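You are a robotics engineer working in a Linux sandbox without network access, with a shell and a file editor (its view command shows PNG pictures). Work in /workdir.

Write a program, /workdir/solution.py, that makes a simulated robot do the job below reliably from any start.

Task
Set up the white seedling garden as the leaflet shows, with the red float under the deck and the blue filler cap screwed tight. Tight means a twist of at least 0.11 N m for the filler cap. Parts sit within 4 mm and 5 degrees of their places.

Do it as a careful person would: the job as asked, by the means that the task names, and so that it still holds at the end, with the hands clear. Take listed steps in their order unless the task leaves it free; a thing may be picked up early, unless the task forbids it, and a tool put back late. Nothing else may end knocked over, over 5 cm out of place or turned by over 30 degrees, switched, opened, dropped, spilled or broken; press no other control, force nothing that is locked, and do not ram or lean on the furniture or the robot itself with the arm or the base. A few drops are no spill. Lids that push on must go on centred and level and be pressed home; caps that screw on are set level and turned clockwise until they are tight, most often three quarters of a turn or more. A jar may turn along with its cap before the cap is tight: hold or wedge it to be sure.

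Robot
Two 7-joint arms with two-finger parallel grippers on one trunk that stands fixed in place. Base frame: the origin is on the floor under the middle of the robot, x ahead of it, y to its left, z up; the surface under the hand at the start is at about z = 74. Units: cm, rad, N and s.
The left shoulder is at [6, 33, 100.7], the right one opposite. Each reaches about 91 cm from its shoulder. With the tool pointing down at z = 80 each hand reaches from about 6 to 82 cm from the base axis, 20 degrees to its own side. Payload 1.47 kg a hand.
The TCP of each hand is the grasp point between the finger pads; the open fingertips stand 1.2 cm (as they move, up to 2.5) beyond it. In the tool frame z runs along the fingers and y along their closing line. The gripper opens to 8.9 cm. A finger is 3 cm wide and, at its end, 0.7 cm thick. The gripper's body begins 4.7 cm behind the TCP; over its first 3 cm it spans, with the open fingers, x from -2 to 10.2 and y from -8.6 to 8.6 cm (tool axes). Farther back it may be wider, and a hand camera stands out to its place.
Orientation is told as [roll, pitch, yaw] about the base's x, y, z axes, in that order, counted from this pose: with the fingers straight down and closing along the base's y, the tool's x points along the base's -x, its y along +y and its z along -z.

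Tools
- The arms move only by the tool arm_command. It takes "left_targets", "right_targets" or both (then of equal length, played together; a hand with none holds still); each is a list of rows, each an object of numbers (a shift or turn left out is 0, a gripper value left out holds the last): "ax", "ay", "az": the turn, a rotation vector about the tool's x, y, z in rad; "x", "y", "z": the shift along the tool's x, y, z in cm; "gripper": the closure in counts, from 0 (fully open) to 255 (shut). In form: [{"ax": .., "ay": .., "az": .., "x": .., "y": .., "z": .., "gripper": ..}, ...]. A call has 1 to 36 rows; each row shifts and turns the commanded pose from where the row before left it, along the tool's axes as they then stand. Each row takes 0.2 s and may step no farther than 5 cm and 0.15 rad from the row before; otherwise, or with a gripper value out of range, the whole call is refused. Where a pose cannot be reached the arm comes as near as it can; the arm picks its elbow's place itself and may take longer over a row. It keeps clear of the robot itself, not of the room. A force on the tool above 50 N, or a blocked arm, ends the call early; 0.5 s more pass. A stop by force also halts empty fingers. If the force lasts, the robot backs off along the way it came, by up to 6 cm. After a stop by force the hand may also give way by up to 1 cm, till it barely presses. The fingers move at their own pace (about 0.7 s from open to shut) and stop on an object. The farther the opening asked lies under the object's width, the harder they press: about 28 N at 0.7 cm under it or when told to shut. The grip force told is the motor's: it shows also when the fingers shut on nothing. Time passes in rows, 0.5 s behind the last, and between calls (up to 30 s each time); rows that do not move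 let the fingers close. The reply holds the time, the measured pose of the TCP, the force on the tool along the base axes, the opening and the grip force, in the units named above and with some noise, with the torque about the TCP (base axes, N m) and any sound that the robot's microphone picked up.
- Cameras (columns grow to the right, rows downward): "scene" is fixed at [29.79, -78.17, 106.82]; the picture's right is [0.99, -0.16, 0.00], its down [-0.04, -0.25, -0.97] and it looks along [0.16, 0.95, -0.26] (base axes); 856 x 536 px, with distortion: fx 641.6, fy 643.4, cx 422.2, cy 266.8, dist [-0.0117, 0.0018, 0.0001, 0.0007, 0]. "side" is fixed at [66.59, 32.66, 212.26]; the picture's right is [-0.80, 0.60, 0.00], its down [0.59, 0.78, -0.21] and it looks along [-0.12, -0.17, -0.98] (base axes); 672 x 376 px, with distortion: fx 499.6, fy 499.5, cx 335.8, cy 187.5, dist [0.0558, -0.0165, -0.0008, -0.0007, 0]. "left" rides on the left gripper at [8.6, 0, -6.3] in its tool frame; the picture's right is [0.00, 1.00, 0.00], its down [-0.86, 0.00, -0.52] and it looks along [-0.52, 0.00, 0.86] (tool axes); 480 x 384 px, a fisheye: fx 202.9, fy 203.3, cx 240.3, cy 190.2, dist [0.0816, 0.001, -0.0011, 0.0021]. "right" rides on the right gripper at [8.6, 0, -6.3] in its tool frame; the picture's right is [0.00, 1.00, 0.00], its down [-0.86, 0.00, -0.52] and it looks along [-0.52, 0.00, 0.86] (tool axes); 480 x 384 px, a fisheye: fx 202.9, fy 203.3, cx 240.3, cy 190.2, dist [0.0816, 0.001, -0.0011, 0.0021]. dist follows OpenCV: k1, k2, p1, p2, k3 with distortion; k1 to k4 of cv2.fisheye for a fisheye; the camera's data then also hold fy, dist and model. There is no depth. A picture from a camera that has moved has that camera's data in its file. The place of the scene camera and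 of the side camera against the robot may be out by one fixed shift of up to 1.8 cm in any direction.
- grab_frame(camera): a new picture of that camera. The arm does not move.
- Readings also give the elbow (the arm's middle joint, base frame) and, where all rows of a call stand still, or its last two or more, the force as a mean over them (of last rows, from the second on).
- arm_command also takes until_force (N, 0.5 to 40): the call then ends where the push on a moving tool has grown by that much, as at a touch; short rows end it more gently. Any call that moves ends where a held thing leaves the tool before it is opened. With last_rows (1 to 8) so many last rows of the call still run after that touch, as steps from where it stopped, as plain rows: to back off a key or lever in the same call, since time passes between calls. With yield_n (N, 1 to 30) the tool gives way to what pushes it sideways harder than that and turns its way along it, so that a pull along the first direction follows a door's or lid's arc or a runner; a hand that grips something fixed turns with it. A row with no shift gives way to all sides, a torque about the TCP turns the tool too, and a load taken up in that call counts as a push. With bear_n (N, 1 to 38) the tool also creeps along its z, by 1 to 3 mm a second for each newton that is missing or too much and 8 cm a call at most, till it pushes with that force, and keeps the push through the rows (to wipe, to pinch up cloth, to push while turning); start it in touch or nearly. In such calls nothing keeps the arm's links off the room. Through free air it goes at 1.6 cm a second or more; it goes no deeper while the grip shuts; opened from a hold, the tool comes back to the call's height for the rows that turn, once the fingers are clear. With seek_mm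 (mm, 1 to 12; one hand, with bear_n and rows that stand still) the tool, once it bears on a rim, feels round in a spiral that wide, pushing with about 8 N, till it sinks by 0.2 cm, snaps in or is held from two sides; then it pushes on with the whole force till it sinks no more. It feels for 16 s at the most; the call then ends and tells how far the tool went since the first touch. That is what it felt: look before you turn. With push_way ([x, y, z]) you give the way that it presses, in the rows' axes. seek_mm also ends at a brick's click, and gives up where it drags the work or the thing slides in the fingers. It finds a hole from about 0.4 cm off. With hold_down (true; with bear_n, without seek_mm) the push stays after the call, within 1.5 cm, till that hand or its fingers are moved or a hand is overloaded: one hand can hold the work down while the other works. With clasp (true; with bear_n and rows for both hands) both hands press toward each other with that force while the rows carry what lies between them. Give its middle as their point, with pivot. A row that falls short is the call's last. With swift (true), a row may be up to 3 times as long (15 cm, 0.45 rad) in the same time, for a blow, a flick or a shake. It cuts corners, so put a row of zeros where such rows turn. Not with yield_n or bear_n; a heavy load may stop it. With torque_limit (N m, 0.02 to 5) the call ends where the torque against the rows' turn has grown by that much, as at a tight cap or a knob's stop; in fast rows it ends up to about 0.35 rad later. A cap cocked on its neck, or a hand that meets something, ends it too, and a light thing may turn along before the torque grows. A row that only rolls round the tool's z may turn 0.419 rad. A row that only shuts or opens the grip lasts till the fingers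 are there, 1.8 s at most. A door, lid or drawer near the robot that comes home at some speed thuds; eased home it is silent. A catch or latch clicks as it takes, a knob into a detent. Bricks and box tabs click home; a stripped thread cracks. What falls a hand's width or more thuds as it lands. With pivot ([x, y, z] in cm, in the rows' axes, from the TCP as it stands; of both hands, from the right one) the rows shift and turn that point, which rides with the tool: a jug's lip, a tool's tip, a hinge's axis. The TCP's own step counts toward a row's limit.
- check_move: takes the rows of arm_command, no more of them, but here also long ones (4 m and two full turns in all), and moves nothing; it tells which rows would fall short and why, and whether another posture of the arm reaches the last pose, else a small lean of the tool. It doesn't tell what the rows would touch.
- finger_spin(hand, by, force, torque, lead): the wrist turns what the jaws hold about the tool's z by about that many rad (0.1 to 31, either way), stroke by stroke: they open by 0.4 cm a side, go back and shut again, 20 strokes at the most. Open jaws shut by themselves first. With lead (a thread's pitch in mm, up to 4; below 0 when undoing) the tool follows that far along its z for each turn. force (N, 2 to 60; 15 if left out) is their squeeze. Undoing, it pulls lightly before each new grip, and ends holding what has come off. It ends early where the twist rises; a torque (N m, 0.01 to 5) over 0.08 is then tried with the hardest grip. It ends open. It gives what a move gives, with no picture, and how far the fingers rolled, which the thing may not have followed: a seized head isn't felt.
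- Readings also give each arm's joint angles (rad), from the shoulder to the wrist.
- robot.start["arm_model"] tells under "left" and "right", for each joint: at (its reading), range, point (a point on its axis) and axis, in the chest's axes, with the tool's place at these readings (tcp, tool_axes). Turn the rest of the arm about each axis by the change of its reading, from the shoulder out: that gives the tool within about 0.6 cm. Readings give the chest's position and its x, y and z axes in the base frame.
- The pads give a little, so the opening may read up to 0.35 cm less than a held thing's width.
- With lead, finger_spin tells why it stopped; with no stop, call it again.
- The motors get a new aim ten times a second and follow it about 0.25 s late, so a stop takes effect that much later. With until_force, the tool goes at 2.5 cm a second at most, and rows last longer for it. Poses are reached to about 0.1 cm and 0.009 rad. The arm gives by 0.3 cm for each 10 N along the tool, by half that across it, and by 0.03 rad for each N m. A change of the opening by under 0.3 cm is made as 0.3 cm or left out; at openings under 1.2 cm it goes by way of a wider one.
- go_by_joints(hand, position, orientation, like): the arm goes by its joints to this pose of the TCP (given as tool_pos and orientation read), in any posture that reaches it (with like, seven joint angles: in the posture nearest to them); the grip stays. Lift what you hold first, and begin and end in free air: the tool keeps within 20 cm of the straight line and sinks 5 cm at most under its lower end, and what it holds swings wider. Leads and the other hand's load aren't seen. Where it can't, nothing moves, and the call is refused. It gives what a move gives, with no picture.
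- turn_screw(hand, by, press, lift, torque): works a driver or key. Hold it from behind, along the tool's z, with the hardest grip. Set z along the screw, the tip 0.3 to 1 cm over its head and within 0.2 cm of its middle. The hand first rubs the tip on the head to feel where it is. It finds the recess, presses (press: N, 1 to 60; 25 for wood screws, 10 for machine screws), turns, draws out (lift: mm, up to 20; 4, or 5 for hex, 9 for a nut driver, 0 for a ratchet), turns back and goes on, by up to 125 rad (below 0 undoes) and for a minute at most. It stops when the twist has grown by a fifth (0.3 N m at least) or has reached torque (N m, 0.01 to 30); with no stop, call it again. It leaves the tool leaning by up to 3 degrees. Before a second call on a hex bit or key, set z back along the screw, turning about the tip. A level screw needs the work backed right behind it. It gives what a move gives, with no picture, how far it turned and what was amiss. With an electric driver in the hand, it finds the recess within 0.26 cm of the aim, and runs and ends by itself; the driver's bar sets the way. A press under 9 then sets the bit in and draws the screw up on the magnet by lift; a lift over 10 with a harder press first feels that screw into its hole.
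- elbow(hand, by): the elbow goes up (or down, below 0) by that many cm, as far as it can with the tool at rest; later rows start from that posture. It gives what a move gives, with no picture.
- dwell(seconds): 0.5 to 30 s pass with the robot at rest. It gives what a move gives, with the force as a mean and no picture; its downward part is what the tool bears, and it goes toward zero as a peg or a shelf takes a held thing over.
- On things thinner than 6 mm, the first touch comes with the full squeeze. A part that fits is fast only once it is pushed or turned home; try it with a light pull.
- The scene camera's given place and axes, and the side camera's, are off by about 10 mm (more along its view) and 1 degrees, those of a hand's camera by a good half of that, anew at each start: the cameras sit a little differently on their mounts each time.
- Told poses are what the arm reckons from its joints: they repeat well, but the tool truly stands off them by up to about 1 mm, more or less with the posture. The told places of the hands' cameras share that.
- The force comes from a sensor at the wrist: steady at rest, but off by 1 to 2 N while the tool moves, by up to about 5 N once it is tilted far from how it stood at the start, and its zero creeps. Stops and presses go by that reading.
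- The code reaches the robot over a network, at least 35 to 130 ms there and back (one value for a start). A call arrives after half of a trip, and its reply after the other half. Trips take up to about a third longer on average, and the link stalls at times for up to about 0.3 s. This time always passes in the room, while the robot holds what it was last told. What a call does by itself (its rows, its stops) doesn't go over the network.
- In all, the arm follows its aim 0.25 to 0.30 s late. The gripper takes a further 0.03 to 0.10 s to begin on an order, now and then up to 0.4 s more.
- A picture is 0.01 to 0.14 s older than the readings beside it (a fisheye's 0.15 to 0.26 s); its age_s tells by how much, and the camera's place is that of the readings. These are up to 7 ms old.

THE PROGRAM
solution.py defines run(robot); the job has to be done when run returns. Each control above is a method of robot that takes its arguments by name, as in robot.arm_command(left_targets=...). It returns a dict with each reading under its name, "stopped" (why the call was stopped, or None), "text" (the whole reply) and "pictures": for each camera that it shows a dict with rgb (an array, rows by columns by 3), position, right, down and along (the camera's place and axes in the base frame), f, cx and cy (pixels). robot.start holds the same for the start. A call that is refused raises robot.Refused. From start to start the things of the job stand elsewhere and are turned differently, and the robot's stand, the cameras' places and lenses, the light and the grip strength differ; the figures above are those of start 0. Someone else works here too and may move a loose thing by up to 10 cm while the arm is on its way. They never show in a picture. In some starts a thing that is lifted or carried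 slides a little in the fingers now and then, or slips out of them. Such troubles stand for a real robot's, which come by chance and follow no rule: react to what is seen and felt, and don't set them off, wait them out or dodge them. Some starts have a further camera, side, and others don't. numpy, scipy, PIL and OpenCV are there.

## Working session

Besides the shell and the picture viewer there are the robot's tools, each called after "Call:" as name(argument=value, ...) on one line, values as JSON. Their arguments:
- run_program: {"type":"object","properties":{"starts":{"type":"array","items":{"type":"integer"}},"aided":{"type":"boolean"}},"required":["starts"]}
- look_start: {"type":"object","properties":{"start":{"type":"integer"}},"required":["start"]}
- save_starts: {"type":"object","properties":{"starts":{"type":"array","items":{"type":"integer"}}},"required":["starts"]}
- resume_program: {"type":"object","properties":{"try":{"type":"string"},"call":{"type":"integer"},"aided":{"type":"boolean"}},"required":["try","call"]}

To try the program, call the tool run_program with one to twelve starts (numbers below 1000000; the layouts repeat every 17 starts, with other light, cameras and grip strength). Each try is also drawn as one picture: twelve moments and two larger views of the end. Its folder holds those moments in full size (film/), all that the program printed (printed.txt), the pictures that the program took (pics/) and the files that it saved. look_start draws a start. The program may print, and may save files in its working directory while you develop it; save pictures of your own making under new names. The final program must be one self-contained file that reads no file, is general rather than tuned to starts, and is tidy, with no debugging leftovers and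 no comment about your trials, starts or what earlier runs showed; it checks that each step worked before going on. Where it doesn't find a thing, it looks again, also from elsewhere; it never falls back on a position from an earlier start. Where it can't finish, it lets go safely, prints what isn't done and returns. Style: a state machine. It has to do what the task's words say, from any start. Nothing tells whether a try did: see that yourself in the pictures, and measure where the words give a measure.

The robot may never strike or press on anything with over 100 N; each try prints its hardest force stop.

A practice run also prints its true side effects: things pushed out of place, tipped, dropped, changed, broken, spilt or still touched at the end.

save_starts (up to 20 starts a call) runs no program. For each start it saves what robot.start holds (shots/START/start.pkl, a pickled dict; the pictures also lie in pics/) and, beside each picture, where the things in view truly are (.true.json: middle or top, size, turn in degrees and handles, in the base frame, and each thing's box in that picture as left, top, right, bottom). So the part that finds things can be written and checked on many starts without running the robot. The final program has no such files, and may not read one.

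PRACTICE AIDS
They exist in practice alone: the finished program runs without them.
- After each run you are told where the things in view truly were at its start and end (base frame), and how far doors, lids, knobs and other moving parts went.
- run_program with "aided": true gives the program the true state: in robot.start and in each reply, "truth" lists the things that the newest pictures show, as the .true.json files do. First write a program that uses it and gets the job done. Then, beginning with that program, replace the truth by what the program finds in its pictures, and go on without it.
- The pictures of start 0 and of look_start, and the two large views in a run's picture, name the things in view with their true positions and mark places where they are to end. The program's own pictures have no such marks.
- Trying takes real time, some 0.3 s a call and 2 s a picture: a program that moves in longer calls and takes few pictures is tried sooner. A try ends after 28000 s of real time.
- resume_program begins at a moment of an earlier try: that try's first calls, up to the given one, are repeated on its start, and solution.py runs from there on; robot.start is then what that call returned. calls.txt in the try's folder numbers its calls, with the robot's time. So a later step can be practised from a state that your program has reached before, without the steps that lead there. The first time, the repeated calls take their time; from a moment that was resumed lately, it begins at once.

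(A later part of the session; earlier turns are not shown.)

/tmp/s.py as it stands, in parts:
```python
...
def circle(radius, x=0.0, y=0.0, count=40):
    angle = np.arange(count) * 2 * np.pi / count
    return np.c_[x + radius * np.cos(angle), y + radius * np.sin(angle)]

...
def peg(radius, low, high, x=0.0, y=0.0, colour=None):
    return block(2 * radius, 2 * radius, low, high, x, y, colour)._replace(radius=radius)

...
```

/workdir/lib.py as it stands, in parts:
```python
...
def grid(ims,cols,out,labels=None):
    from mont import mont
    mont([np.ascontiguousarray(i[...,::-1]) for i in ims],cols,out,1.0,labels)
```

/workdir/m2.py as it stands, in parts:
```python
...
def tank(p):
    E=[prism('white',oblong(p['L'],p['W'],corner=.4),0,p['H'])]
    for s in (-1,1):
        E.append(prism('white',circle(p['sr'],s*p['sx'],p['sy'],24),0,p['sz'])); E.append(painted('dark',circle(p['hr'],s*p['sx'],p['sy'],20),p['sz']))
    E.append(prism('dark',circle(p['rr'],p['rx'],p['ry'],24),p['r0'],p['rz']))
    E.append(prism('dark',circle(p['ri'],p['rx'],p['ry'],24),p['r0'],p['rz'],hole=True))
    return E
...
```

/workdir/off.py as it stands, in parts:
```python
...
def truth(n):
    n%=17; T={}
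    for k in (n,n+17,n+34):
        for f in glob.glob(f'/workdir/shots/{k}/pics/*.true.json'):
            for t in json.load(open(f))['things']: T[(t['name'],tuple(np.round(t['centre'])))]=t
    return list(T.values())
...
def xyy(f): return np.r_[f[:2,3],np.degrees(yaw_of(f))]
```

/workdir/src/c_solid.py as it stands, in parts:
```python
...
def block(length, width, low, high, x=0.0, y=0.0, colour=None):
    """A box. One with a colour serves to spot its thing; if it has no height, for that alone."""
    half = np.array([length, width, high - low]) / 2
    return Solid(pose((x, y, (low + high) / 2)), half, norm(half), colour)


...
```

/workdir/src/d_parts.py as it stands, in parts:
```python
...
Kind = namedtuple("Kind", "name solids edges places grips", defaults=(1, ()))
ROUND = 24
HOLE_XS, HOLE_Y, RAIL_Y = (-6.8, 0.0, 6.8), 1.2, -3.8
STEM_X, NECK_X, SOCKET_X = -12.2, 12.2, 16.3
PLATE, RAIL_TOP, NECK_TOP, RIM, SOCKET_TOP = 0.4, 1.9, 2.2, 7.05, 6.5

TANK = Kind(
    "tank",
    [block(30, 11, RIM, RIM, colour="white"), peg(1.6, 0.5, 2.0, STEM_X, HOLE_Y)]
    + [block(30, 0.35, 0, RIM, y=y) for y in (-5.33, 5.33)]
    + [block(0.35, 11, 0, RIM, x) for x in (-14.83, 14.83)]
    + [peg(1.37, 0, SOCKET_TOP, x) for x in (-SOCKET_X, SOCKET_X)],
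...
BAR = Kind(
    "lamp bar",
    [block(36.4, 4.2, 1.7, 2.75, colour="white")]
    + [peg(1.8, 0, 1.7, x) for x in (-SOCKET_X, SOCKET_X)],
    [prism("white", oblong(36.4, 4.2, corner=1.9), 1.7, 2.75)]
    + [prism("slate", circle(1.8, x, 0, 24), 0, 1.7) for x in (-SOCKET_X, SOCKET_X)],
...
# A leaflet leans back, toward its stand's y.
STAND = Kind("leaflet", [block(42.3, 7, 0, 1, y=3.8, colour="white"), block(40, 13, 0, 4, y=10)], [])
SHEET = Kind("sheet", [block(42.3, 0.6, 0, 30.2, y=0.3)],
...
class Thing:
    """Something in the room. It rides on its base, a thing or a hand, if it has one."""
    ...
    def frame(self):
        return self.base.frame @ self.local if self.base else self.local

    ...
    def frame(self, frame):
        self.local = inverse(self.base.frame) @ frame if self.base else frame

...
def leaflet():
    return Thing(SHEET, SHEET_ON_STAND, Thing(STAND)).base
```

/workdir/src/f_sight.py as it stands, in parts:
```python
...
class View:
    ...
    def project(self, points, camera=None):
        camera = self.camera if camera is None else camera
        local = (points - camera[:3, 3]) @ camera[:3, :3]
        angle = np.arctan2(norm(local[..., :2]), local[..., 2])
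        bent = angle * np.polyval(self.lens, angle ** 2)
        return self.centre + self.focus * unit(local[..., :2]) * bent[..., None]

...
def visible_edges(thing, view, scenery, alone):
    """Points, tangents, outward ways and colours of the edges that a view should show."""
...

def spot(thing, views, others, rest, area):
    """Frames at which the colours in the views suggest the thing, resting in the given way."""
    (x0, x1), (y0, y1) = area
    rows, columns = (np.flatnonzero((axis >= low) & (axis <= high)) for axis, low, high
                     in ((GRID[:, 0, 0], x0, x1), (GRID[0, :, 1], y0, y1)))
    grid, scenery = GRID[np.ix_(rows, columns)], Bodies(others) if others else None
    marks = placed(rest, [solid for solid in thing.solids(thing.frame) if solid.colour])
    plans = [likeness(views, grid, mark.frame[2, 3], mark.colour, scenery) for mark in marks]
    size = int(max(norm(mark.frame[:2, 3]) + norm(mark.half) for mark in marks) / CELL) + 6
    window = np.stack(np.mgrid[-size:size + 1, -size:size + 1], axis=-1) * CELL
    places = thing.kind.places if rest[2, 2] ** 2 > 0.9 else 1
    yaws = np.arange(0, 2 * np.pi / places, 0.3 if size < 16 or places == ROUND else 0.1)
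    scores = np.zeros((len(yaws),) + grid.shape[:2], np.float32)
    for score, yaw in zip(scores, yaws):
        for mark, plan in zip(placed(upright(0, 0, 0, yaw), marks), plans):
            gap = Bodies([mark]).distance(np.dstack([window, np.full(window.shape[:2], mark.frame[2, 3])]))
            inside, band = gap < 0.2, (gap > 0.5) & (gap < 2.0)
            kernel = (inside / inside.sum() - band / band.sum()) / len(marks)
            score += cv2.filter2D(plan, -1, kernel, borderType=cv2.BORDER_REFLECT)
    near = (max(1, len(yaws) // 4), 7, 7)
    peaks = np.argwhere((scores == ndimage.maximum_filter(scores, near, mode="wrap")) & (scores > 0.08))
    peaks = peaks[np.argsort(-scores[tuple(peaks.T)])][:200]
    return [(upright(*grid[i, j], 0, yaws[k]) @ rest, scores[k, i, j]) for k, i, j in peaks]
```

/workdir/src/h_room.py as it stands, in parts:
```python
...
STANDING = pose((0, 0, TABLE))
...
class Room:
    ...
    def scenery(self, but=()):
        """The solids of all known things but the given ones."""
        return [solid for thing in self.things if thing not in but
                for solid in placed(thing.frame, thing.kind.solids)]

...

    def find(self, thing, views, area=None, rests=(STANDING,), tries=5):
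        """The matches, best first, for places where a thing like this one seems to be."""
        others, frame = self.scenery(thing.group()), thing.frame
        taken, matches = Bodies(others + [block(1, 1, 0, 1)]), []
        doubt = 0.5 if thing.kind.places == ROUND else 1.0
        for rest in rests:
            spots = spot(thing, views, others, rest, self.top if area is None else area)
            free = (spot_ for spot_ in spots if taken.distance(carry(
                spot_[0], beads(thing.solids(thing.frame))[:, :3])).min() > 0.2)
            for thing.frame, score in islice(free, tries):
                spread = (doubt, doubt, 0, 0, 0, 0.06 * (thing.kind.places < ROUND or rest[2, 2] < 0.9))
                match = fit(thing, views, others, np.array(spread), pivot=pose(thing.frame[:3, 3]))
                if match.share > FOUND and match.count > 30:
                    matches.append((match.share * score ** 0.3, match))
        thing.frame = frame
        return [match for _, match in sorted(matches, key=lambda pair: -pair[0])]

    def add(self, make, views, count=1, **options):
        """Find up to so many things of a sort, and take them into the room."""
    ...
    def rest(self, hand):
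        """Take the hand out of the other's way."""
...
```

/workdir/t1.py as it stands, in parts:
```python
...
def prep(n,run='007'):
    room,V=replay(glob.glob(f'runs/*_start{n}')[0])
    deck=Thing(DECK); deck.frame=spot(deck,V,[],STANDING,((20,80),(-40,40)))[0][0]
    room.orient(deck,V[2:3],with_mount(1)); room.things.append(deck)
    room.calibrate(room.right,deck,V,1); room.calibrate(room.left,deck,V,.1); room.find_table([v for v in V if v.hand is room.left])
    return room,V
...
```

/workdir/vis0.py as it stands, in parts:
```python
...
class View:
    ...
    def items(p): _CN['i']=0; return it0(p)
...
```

View /workdir/start0/pics/000_scene.png

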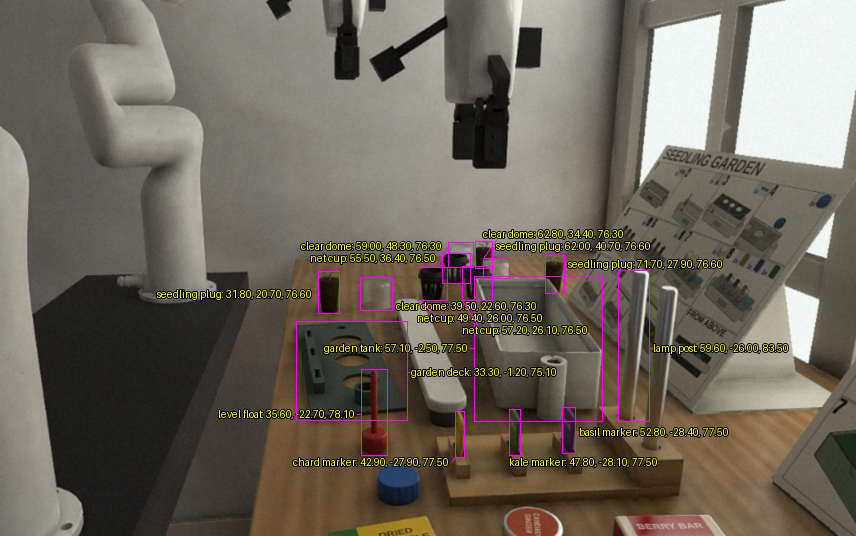

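```bash
cd /workdir && ls runs runs/007_start60 runs/007_start60/* | head -80; cat o1.txt o2.txt; ls v; cat shots/0/pics/000_side.true.json | head -c 2500
```

```text
runs/007_start60/calls.txt
runs/007_start60/film.png
runs/007_start60/log.pkl
runs/007_start60/printed.txt
runs/007_start60/solution.py

runs:
002_start0
003_start18
004_start0
005_start0
007_start51
007_start52
007_start53
007_start54
007_start55
007_start56
007_start57
007_start58
007_start59
007_start60
007_start61
007_start62

runs/007_start60:
calls.txt
film
film.png
log.pkl
pics
printed.txt
solution.py

runs/007_start60/film:
00_0s.png
01_0s.png
02_5s.png
03_5s.png
04_13s.png
05_13s.png
06_18s.png
07_18s.png
08_24s.png
09_24s.png
10_24s.png
11_24s.png

runs/007_start60/pics:
000_left.json
000_left.png
000_right.json
000_right.png
000_scene.json
000_scene.png
000_side.json
000_side.png
003_right.json
003_right.png
007_right.json
007_right.png
010_right.json
010_right.png
015_left.json
015_left.png
019_left.json
019_left.png
022_left.json
022_left.png
51 [ 25.   93.5 -75.   56.5] lamp 0.84[44,-1,90] tank 82 rack leaf 0.77[71,1,-93] 0.71[70,-54,-90] floa cap 0.93[37,-30] net  plug dome 16
52 [ 29.5  98.  -75.   46.5] lamp 0.78[51,-9,88] tank -88 rack leaf 0.68[76,-9,-97] 0.47[76,-62,-90] floa cap 0.96[38,-42] net  plug dome 0.51[0.20] 15
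53 [ 34.5 103.  -75.   46.5] lamp 0.81[56,-10,90] tank -93 rack leaf 0.71[80,-15,-95] 0.68[80,-75,-90] floa cap 0.95[38,-32] net  plug dome 0.53[0.15] 0.49[0.22] 15
54 [ 34.5 103.  -75.   51.5] lamp 0.88[55,-4,87] tank -98 rack leaf 0.72[79,-3,-94] MISSING floa cap 0.91[86,-32] net  plug dome 16
55 [ 29.5  98.  -75.   61.5] lamp 0.82[51,5,90] tank -84 rack leaf 0.76[77,5,-92] 0.68[75,-49,-90] floa cap 0.92[37,-21] net  plug dome 16
56 [ 34.5 103.5 -75.   56.5] lamp 0.81[54,-2,90] tank -86 rack leaf 0.76[80,-1,-89] 0.60[80,-54,-91] floa cap 0.91[46,-27] net  plug dome 0.41[104,22] 15
57 [ 39.5 104.5 -75.   61.5] lamp 0.76[62,9,88] tank -90 rack leaf 0.64[86,-49,-91] MISSING floa cap 0.92[48,-22] net  plug dome 0.55[0.22] 15
58 [ 19.5  88.5 -75.   46.5] lamp 0.79[40,-10,93] tank -87 rack leaf 0.66[65,-75,-90] 0.58[63,-16,-94] floa cap 0.91[26,-38] net  0.55[0.13] plug dome 16
59 [ 35.  103.  -75.   51.5] lamp 0.70[54,-2,89] tank -91 rack leaf 0.65[73,-2,-92] 0.63[81,-59,-90] floa cap 0.94[42,-26] net  plug dome 0.51[0.17] 15
60 [ 25.   93.  -75.   46.5] lamp 0.81[44,-9,88] tank -93 rack leaf 0.63[66,-4,-92] 0.41[92,-51,-1] floa cap 0.93[35,-41] net  plug dome 0.49[0.36] 0.41[0.33] 16
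61 [ 29.5  98.  -75.   46.5] lamp 0.78[48,-8,91] tank -84 rack leaf 0.61[77,-11,-87] 0.48[76,-61,-90] floa cap 0.95[37,-30] net  plug dome 15
62 [ 34.5 103.  -75.   61.5] lamp 0.83[56,9,96] tank -85 rack leaf 0.76[81,4,-89] 0.69[81,-49,-91] floa cap 0.94[43,-27] net  plug dome 16
a.png
b.png
leaf.png
{"time_s": 0.0, "things": [{"name": "garden tank", "centre": [57.1, -2.5, 77.5], "size": [35.3, 11.0, 7.0], "yaw": 82.0, "tilt": 0, "foot_top_z": [74.0, 81.0], "box": [240, 110, 327, 226]}, {"name": "level float", "centre": [35.6, -22.7, 78.1], "size": [2.5, 2.5, 8.2], "yaw": -84.0, "tilt": 0, "foot_top_z": [74.0, 82.2], "box": [300, 62, 308, 79]}, {"name": "garden deck", "centre": [33.3, -1.2, 75.1], "size": [29.3, 10.3, 2.2], "yaw": -85.0, "tilt": 0, "foot_top_z": [74.0, 76.2], "box": [308, 80, 403, 175]}, {"name": "net cup", "centre": [55.5, 36.4, 76.5], "size": [5.2, 5.2, 5.0], "yaw": -81.0, "tilt": 0, "foot_top_z": [74.0, 79.0], "box": [366, 269, 386, 289]}, {"name": "seedling plug", "centre": [31.8, 20.7, 76.6], "size": [3.3, 3.3, 5.2], "yaw": -78.0, "tilt": 0, "foot_top_z": [74.0, 79.2], "box": [402, 172, 416, 187]}, {"name": "clear dome", "centre": [39.5, 22.6, 76.3], "size": [5.2, 5.2, 4.6], "yaw": 67.0, "tilt": 0, "foot_top_z": [74.0, 78.6], "box": [380, 192, 401, 213]}, {"name": "kale marker", "centre": [47.8, -28.1, 77.5], "size": [2.4, 0.3, 4.6], "yaw": -93.0, "tilt": 0, "foot_top_z": [75.2, 79.8], "box": [254, 74, 261, 85]}, {"name": "net cup", "centre": [49.4, 26.0, 76.5], "size": [5.2, 5.2, 5.0], "yaw": 179.0, "tilt": 0, "foot_top_z": [74.0, 79.0], "box": [361, 224, 380, 243]}, {"name": "seedling plug", "centre": [62.0, 40.7, 76.6], "size": [3.3, 3.3, 5.2], "yaw": 84.0, "tilt": 0, "foot_top_z": [74.0, 79.2], "box": [361, 302, 374, 315]}, {"name": "clear dome",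 "centre": [62.8, 34.4, 76.3], "size": [5.2, 5.2, 4.6], "yaw": 95.0, "tilt": 0, "foot_top_z": [74.0, 78.6], "box": [339, 281, 359, 300]}, {"name": "basil marker", "centre": [52.8, -28.4, 77.5], "size": [2.4, 0.3, 4.6], "yaw": -93.0, "tilt": 0, "foot_top_z": [75.2, 79.8], "box": [239, 83, 246, 94]}, {"name": "net cup", "centre": [57.2, 26.1, 76.5], "size": [5.2, 5.2, 5.0], "yaw": -52.0, "tilt": 0, "foot_top_z": [74.0, 79.0], "box": [337, 242, 357, 261]}, {"name": "seedling plug", "centre": [71.7, 27.9, 76.6], "size": [3.3, 3.3, 5.2], "yaw": 22.0, "tilt": 0, "foot_top_z": [74.0, 79.2], "box": [300, 284, 313, 298]}, {"name": "clear dome", "centre": [59.0, 48.3, 76.3], "size": [5.2, 5.2, 4.6], "yaw": 87.0, "tilt": 0, "foot_top_z": [74.0, 78.6], "box": [382, 314, 404, 336]}, {"name": "chard marker", "centre": [42.9, -27.9, 77.5], "size": [2.4, 0.3, 4.6], "yaw": -93.0, "tilt": 0, "foot_top_z": [75.2, 79.8]}, {"name": "lamp post", "centre": [59.6, -26.0, 83.5], "size": [1.4, 1.4, 17.0], "yaw"
```

View /workdir/v/leaf.png

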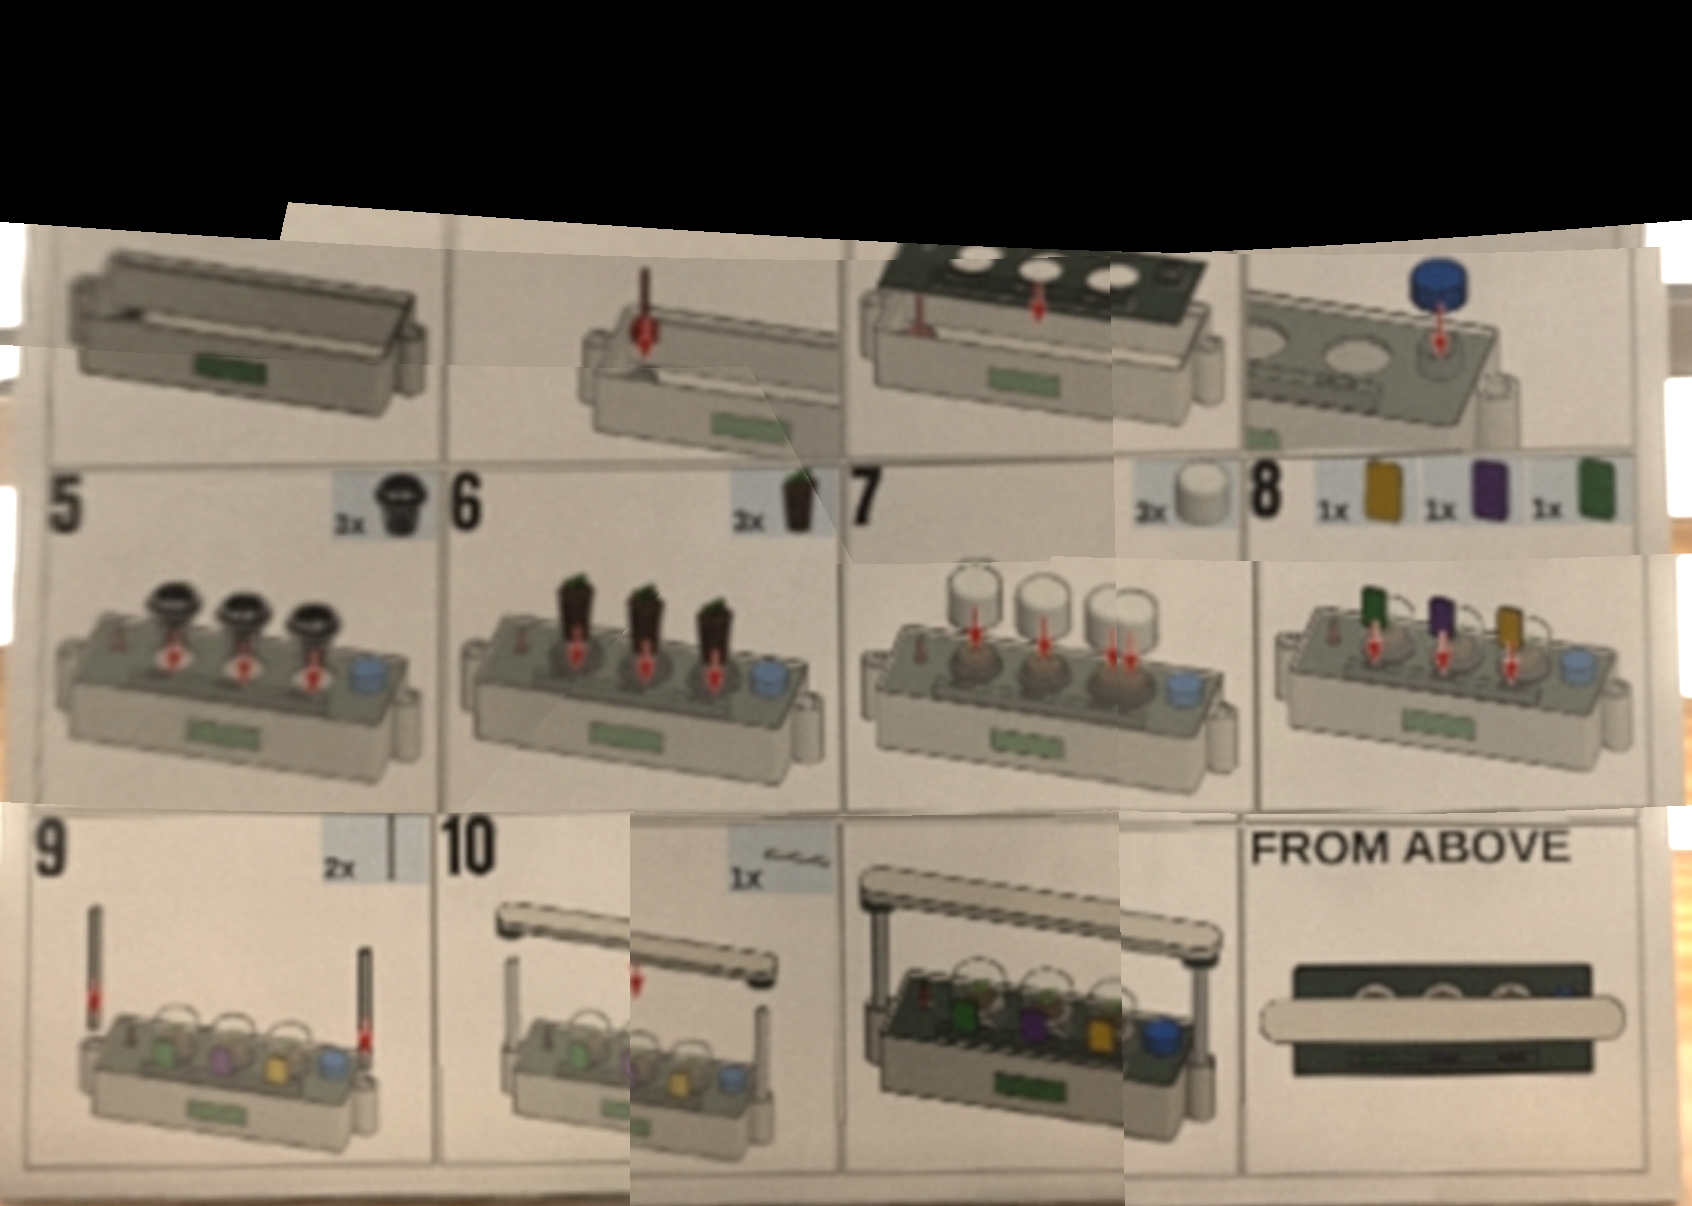

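```bash
cd /workdir && cat > lay.py <<'E'
from off import *
for n in range(17):
    T=truth(n); d={}
    for t in T: d.setdefault(t['name'].split()[-1],[]).append([int(round(v)) for v in t['centre'][:2]])
    print(n,' '.join(f"{k[:4]}{str(v).replace(' ','')[1:-1]}" for k,v in sorted(d.items()) if k in('tank','floa','float','cup','plug','dome','post')))
E
python3 lay.py
```

```text
0 cup[56,36],[49,26],[57,26] dome[40,23],[63,34],[59,48] floa[36,-23] plug[32,21],[62,41],[72,28] post[60,-26] tank[57,-2]
1 cup[37,22],[58,26],[60,13] dome[39,38],[46,28],[52,15] floa[39,-29] plug[38,12],[32,9],[68,41] post[64,-35] tank[63,-12]
2 cup[78,36],[41,38],[49,16] dome[63,20],[80,14],[55,39] floa[50,-27] plug[44,29],[70,17],[56,26] post[64,-33] tank[69,-11]
3 cup[47,18],[40,29],[65,20] dome[44,42],[56,46],[83,34] floa[44,-25] plug[48,30],[62,30],[76,26] post[68,-32] tank[67,-6]
4 cup[43,28],[58,31],[50,49] dome[35,34],[76,43],[36,53] floa[35,-14] plug[49,38],[70,31],[62,40] post[65,-20] tank[63,4]
5 cup[42,26],[52,22],[70,23] dome[56,31],[66,39],[84,36] floa[46,-19] plug[58,44],[42,38],[44,51] post[68,-24] tank[67,-2]
6 cup[50,33],[84,43],[74,28] dome[65,38],[53,25],[55,46] floa[45,-14] plug[53,56],[73,37],[65,31] post[71,-18] tank[73,5]
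7 cup[23,22],[47,16],[52,27] dome[33,13],[36,24],[58,36] floa[32,-37] plug[24,7],[76,19],[68,28] post[56,-34] tank[52,-10]
8 cup[46,18],[62,22],[52,43] dome[43,37],[78,28],[84,38] floa[46,-31] plug[45,25],[39,26],[58,34] post[68,-32] tank[65,-7]
9 cup[29,16],[46,14],[74,33] dome[48,22],[48,39],[58,17] floa[31,-29] plug[32,24],[37,14],[55,36] post[61,-35] tank[57,-8]
10 cup[35,16],[49,26],[58,17] dome[39,36],[76,34],[62,28] floa[39,-40] plug[44,14],[50,34],[68,21] post[64,-34] tank[63,-11]
11 cup[71,30],[43,28],[72,53] dome[51,44],[41,40],[58,52] floa[48,-24] plug[66,45],[44,21],[53,32] post[70,-18] tank[68,6]
12 cup[51,21],[89,28],[69,19] dome[56,32],[63,42],[71,41] floa[45,-34] plug[54,40],[82,21],[67,28] post[68,-28] tank[71,-6]
13 cup[47,27],[47,40],[71,55] dome[74,41],[62,32],[82,43] floa[54,-24] plug[66,41],[72,33],[44,49] post[75,-21] tank[73,2]
14 cup[42,20],[56,27],[76,16] dome[51,38],[60,38],[80,30] floa[50,-39] plug[89,16],[47,28],[55,17] post[72,-34] tank[67,-8]
15 cup[69,16],[58,23],[40,26] dome[48,24],[69,27],[43,44],[48,23] floa[82,-31] plug[63,34],[46,35],[83,36] post[69,-30] tank[68,-8]
16 cup[41,17],[43,38],[58,26] dome[42,29],[69,24],[53,13] floa[43,-28] plug[34,30],[73,35],[61,17] post[65,-37] tank[63,-12]
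```

```bash
cd /workdir
cat > t3.py <<'E'
from t1 import *
ims=[]
for n in (54,57,59,60):
    room,V=prep(n)
    for make in (lambda:Thing(BAR),lambda:Thing(TANK),loaded_rack): room.add(make,V)
    S=spot(leaflet(),V,room.scenery(),STANDING,room.top)
    print(n,[(xyy(f).round().astype(int).tolist(),round(float(s),2)) for f,s in S[:8]])
    A=room.add(leaflet,V,2)
    for v in (V[2],V[4],V[7]):
        im=np.clip(v.pic['rgb']*1.4,0,255).astype(np.uint8).copy()
        for t in A:
            p=visible_edges(t,v,None,False)[0]
            for u in v.project(p): cv2.circle(im,(int(u[0]),int(u[1])),1,(255,0,255),-1)
        ims.append(im)
lib.grid(ims,3,'v/a.png')
E
python3 t3.py
```

```text
54 [([62, -10, -96], 0.37), ([62, -12, -96], 0.37), ([62, -8, -96], 0.37), ([62, -3, -96], 0.36), ([69, -10, 80], 0.36), ([68, -13, 80], 0.35), ([70, -4, 80], 0.35), ([86, -4, 86], 0.31)]
57 [([104, -35, 0], 0.43), ([104, -28, 178], 0.39), ([68, 5, -91], 0.36), ([76, 5, 92], 0.34), ([76, -1, 92], 0.32), ([71, 5, -91], 0.32), ([71, 11, -91], 0.32), ([84, -48, -91], 0.32)]
59 [([60, -10, -91], 0.37), ([60, -6, -91], 0.37), ([67, -10, 92], 0.36), ([67, 0, 92], 0.33), ([101, -45, 0], 0.32), ([62, -8, -91], 0.31), ([70, 0, 92], 0.3), ([70, -2, 92], 0.3)]
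60 [([52, -12, -91], 0.41), ([59, -10, 86], 0.4), ([59, -12, 92], 0.4), ([58, -14, 86], 0.39), ([60, -1, 86], 0.38), ([52, 0, -96], 0.35), ([92, -50, 0], 0.33), ([55, -1, -91], 0.3)]
```

View /workdir/v/a.png

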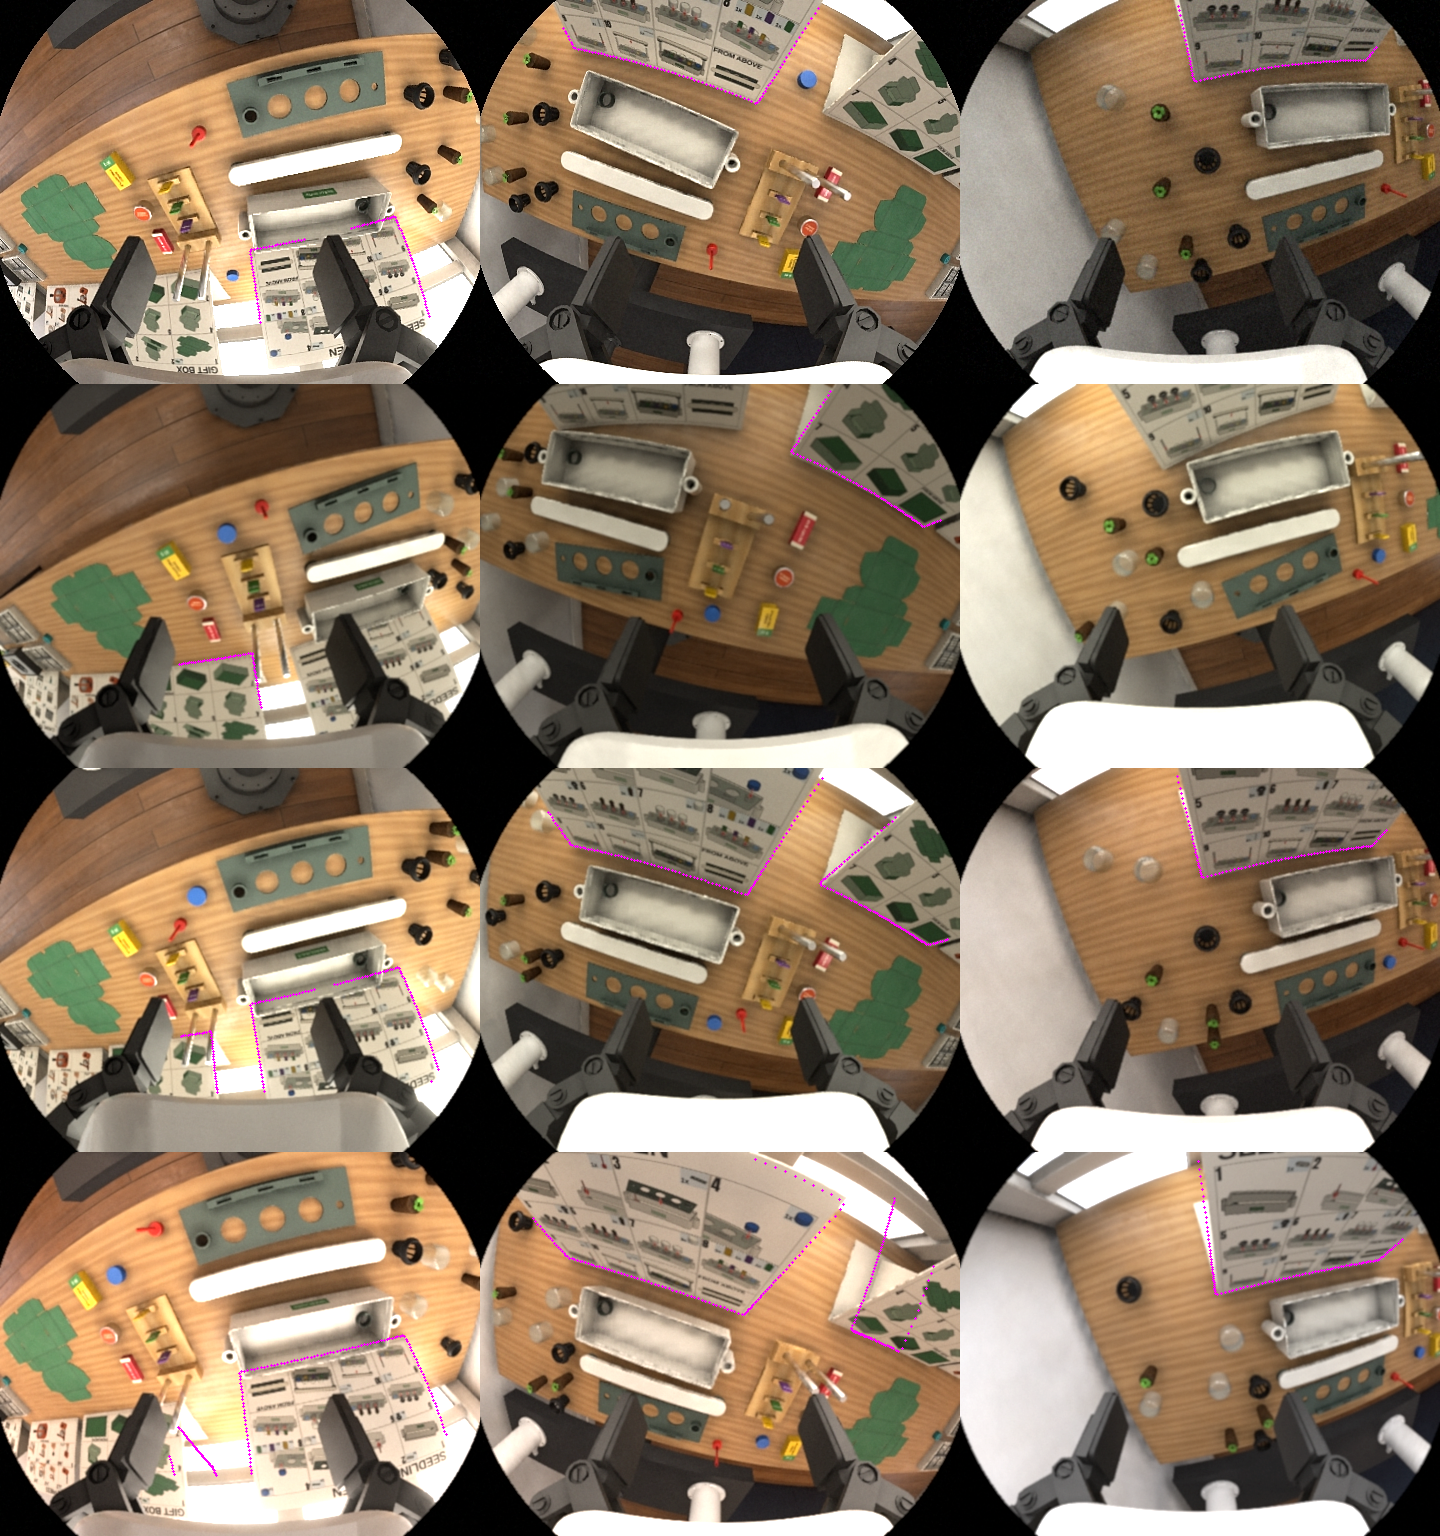

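```bash
cd /workdir && python3 - <<'E'
import re
p='src/d_parts.py'; s=open(p).read()
s=s.replace('''STAND = Kind("leaflet", [block(42.3, 7, 0, 1, y=3.8, colour="white"), block(40, 13, 0, 4, y=10)], [])''',
'''STAND = Kind("leaflet", [block(40, 13, 0, 4, y=10)] + [
    block(length, 6, 0, 0, length / 2 - 21.15, 3.2, "white") for length in (6, 30)], [])''')
s=s.replace('''    [block(30, 11, RIM, RIM, colour="white"), peg(1.6, 0.5, 2.0, STEM_X, HOLE_Y)]
''','''    [block(30, 11, RIM, RIM, colour="white"), block(30, 11, 0, FLOOR),
     peg(1.6, FLOOR, 2.0, STEM_X, HOLE_Y)]
''')
s=s.replace("PLATE, RAIL_TOP, NECK_TOP, RIM, SOCKET_TOP = 0.4, 1.9, 2.2, 7.05, 6.5","PLATE, RAIL_TOP, NECK_TOP = 0.4, 1.9, 2.2\nFLOOR, RIM, SOCKET_TOP = 0.4, 7.05, 6.5")
open(p,'w').write(s)
p='src/f_sight.py'; s=open(p).read()
s=s.replace("def spot(thing, views, others, rest, area):","def spot(thing, views, others, rest, area, yaws=None):")
s=s.replace('''    places = thing.kind.places if rest[2, 2] ** 2 > 0.9 else 1
    yaws = np.arange(0, 2 * np.pi / places, 0.3 if size < 16 or places == ROUND else 0.1)
''','''    if yaws is None:
        places = thing.kind.places if rest[2, 2] ** 2 > 0.9 else 1
        yaws = np.arange(0, 2 * np.pi / places, 0.3 if size < 16 or places == ROUND else 0.1)
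''')
open(p,'w').write(s)
p='src/h_room.py'; s=open(p).read()
s=s.replace("rests=(STANDING,), tries=5):","rests=(STANDING,), yaws=None, tries=5):").replace("self.top if area is None else area)","self.top if area is None else area, yaws)")
open(p,'w').write(s)
E
cat > t3.py <<'E'
from t1 import *
for n in range(51,63):
    room,V=prep(n); M=[]
    for make in (lambda:Thing(BAR),lambda:Thing(TANK),loaded_rack): room.add(make,V)
    room.report=lambda t,m:M.append(m); t0=time.time()
    Y=-np.pi/2+np.arange(-.2,.21,.05); area=((room.things[2].frame[0,3]+5,room.top[0,1]-10),room.top[1])
    S=spot(leaflet(),V,room.scenery(),STANDING,area,Y)
    A=room.add(leaflet,V,2,yaws=Y,area=area)
    print(n,[(xyy(f).round().astype(int).tolist(),round(float(s),2)) for f,s in S[:4]],[(xyy(m.frame).round().astype(int).tolist(),round(float(m.share),2)) for m in M],round(time.time()-t0,1))
E
python3 t3.py | tr -d ' '
```

```text
51[([70,-54,-90],0.42),([70,-54,-93],0.39),([68,-54,-96],0.37),([68,-54,-99],0.35)][([70,-54,-90],0.71)]0.9
52[([76,-64,-90],0.37),([75,-64,-93],0.35),([74,-64,-96],0.33),([74,-64,-99],0.31)][([76,-9,-97],0.68),([76,-64,-90],0.62)]1.1
53[([80,-64,-90],0.33),([80,-64,-93],0.32),([79,-64,-96],0.32),([80,-14,-96],0.3)][([80,-15,-95],0.71),([80,-64,-90],0.64)]1.0
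54[([80,-60,-90],0.36),([80,-59,-93],0.34),([79,-59,-96],0.34),([78,-58,-99],0.31)][([79,-3,-94],0.72),([81,-59,-90],0.65)]1.0
55[([75,-49,-90],0.39),([74,-49,-93],0.38),([74,-48,-96],0.36),([73,-48,-99],0.34)][([77,5,-92],0.76),([75,-49,-90],0.68)]1.0
56[([80,-54,-90],0.35),([79,-54,-96],0.32),([80,0,-90],0.32),([80,-8,-90],0.3)][([80,-1,-89],0.76),([80,-54,-91],0.61)]1.3
57[([86,-50,-90],0.38),([85,-49,-93],0.35),([84,-49,-96],0.35),([84,-65,-93],0.31)][([86,-50,-91],0.64)]1.0
58[([62,-15,-96],0.28),([62,-35,-90],0.27),([65,-64,-90],0.27),([62,-15,-99],0.27)][([65,-64,-90],0.68),([63,-16,-94],0.58)]1.2
59[([80,-60,-90],0.36),([80,-59,-93],0.33),([79,-59,-96],0.33),([78,-58,-99],0.3)][([81,-59,-90],0.63),([73,-2,-92],0.65)]1.0
60[([70,-64,-90],0.36),([70,-64,-93],0.34),([70,-64,-96],0.33),([68,-64,-99],0.31)][([66,-4,-92],0.63),([71,-64,-90],0.56)]1.1
61[([76,-64,-90],0.39),([75,-64,-93],0.36),([74,-64,-96],0.36),([74,-64,-99],0.33)][([76,-64,-90],0.64),([77,-11,-87],0.61)]1.0
62[([80,-49,-90],0.39),([80,-49,-93],0.36),([79,-48,-96],0.35),([78,-48,-99],0.31)][([81,4,-89],0.76),([81,-49,-91],0.69)]1.0
```

```bash
cd /workdir && python3 - <<'E'
p='src/f_sight.py'; s=open(p).read()
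s=s.replace("    near = (max(1, len(yaws) // 4), 7, 7)\n","    near = (np.count_nonzero(yaws < yaws[0] + 1.2), 7, 7)\n")
open(p,'w').write(s)
E
python3 t3.py | tr -d ' '
```

```text
51[([70,-54,-90],0.42),([70,-70,-90],0.31),([72,2,-93],0.29),([71,-16,-90],0.26)][([70,-54,-90],0.71),([71,1,-93],0.77)]1.0
52[([76,-64,-90],0.37),([76,-8,-96],0.29),([74,-27,-99],0.26),([75,-17,-99],0.25)][([76,-9,-97],0.68),([76,-64,-90],0.62)]1.1
53[([80,-64,-90],0.33),([80,-14,-96],0.3),([80,-24,-96],0.26),([79,-46,-90],0.25)][([80,-15,-95],0.71),([80,-64,-90],0.64)]1.0
54[([80,-60,-90],0.36),([78,-2,-96],0.31),([80,-75,-90],0.3),([78,-11,-96],0.29)][([79,-3,-94],0.72),([81,-59,-90],0.65)]1.1
55[([75,-49,-90],0.39),([75,-63,-90],0.3),([77,6,-93],0.29),([76,-13,-90],0.26)][([77,5,-92],0.76),([75,-49,-90],0.68)]1.2
56[([80,-54,-90],0.35),([80,0,-90],0.32),([80,-8,-90],0.3),([80,-18,-90],0.29)][([80,-1,-89],0.76),([80,-54,-91],0.61)]1.1
57[([86,-50,-90],0.38),([84,-65,-93],0.31),([84,-75,-90],0.29),([84,4,-81],0.25)][([84,4,-81],0.76),([86,-50,-91],0.64)]0.9
58[([62,-15,-96],0.28),([62,-35,-90],0.27),([65,-64,-90],0.27),([64,-68,-90],0.26)][([65,-64,-90],0.68),([63,-16,-94],0.58)]1.2
59[([80,-60,-90],0.36),([80,-74,-90],0.26),([74,-1,-90],0.25),([84,-60,-79],0.24)][([81,-59,-90],0.63),([73,-2,-92],0.65)]1.1
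60[([70,-64,-90],0.36),([66,-2,-96],0.28),([66,-22,-90],0.27),([65,-11,-96],0.26)][([66,-4,-92],0.63),([71,-64,-90],0.56)]1.2
61[([76,-64,-90],0.39),([76,-11,-90],0.31),([76,-30,-90],0.28),([76,-21,-90],0.27)][([76,-64,-90],0.64),([77,-11,-87],0.61)]1.2
62[([80,-49,-90],0.39),([80,4,-90],0.31),([80,-64,-90],0.31),([81,-4,-90],0.26)][([81,4,-89],0.76),([81,-49,-91],0.69)]1.2
```

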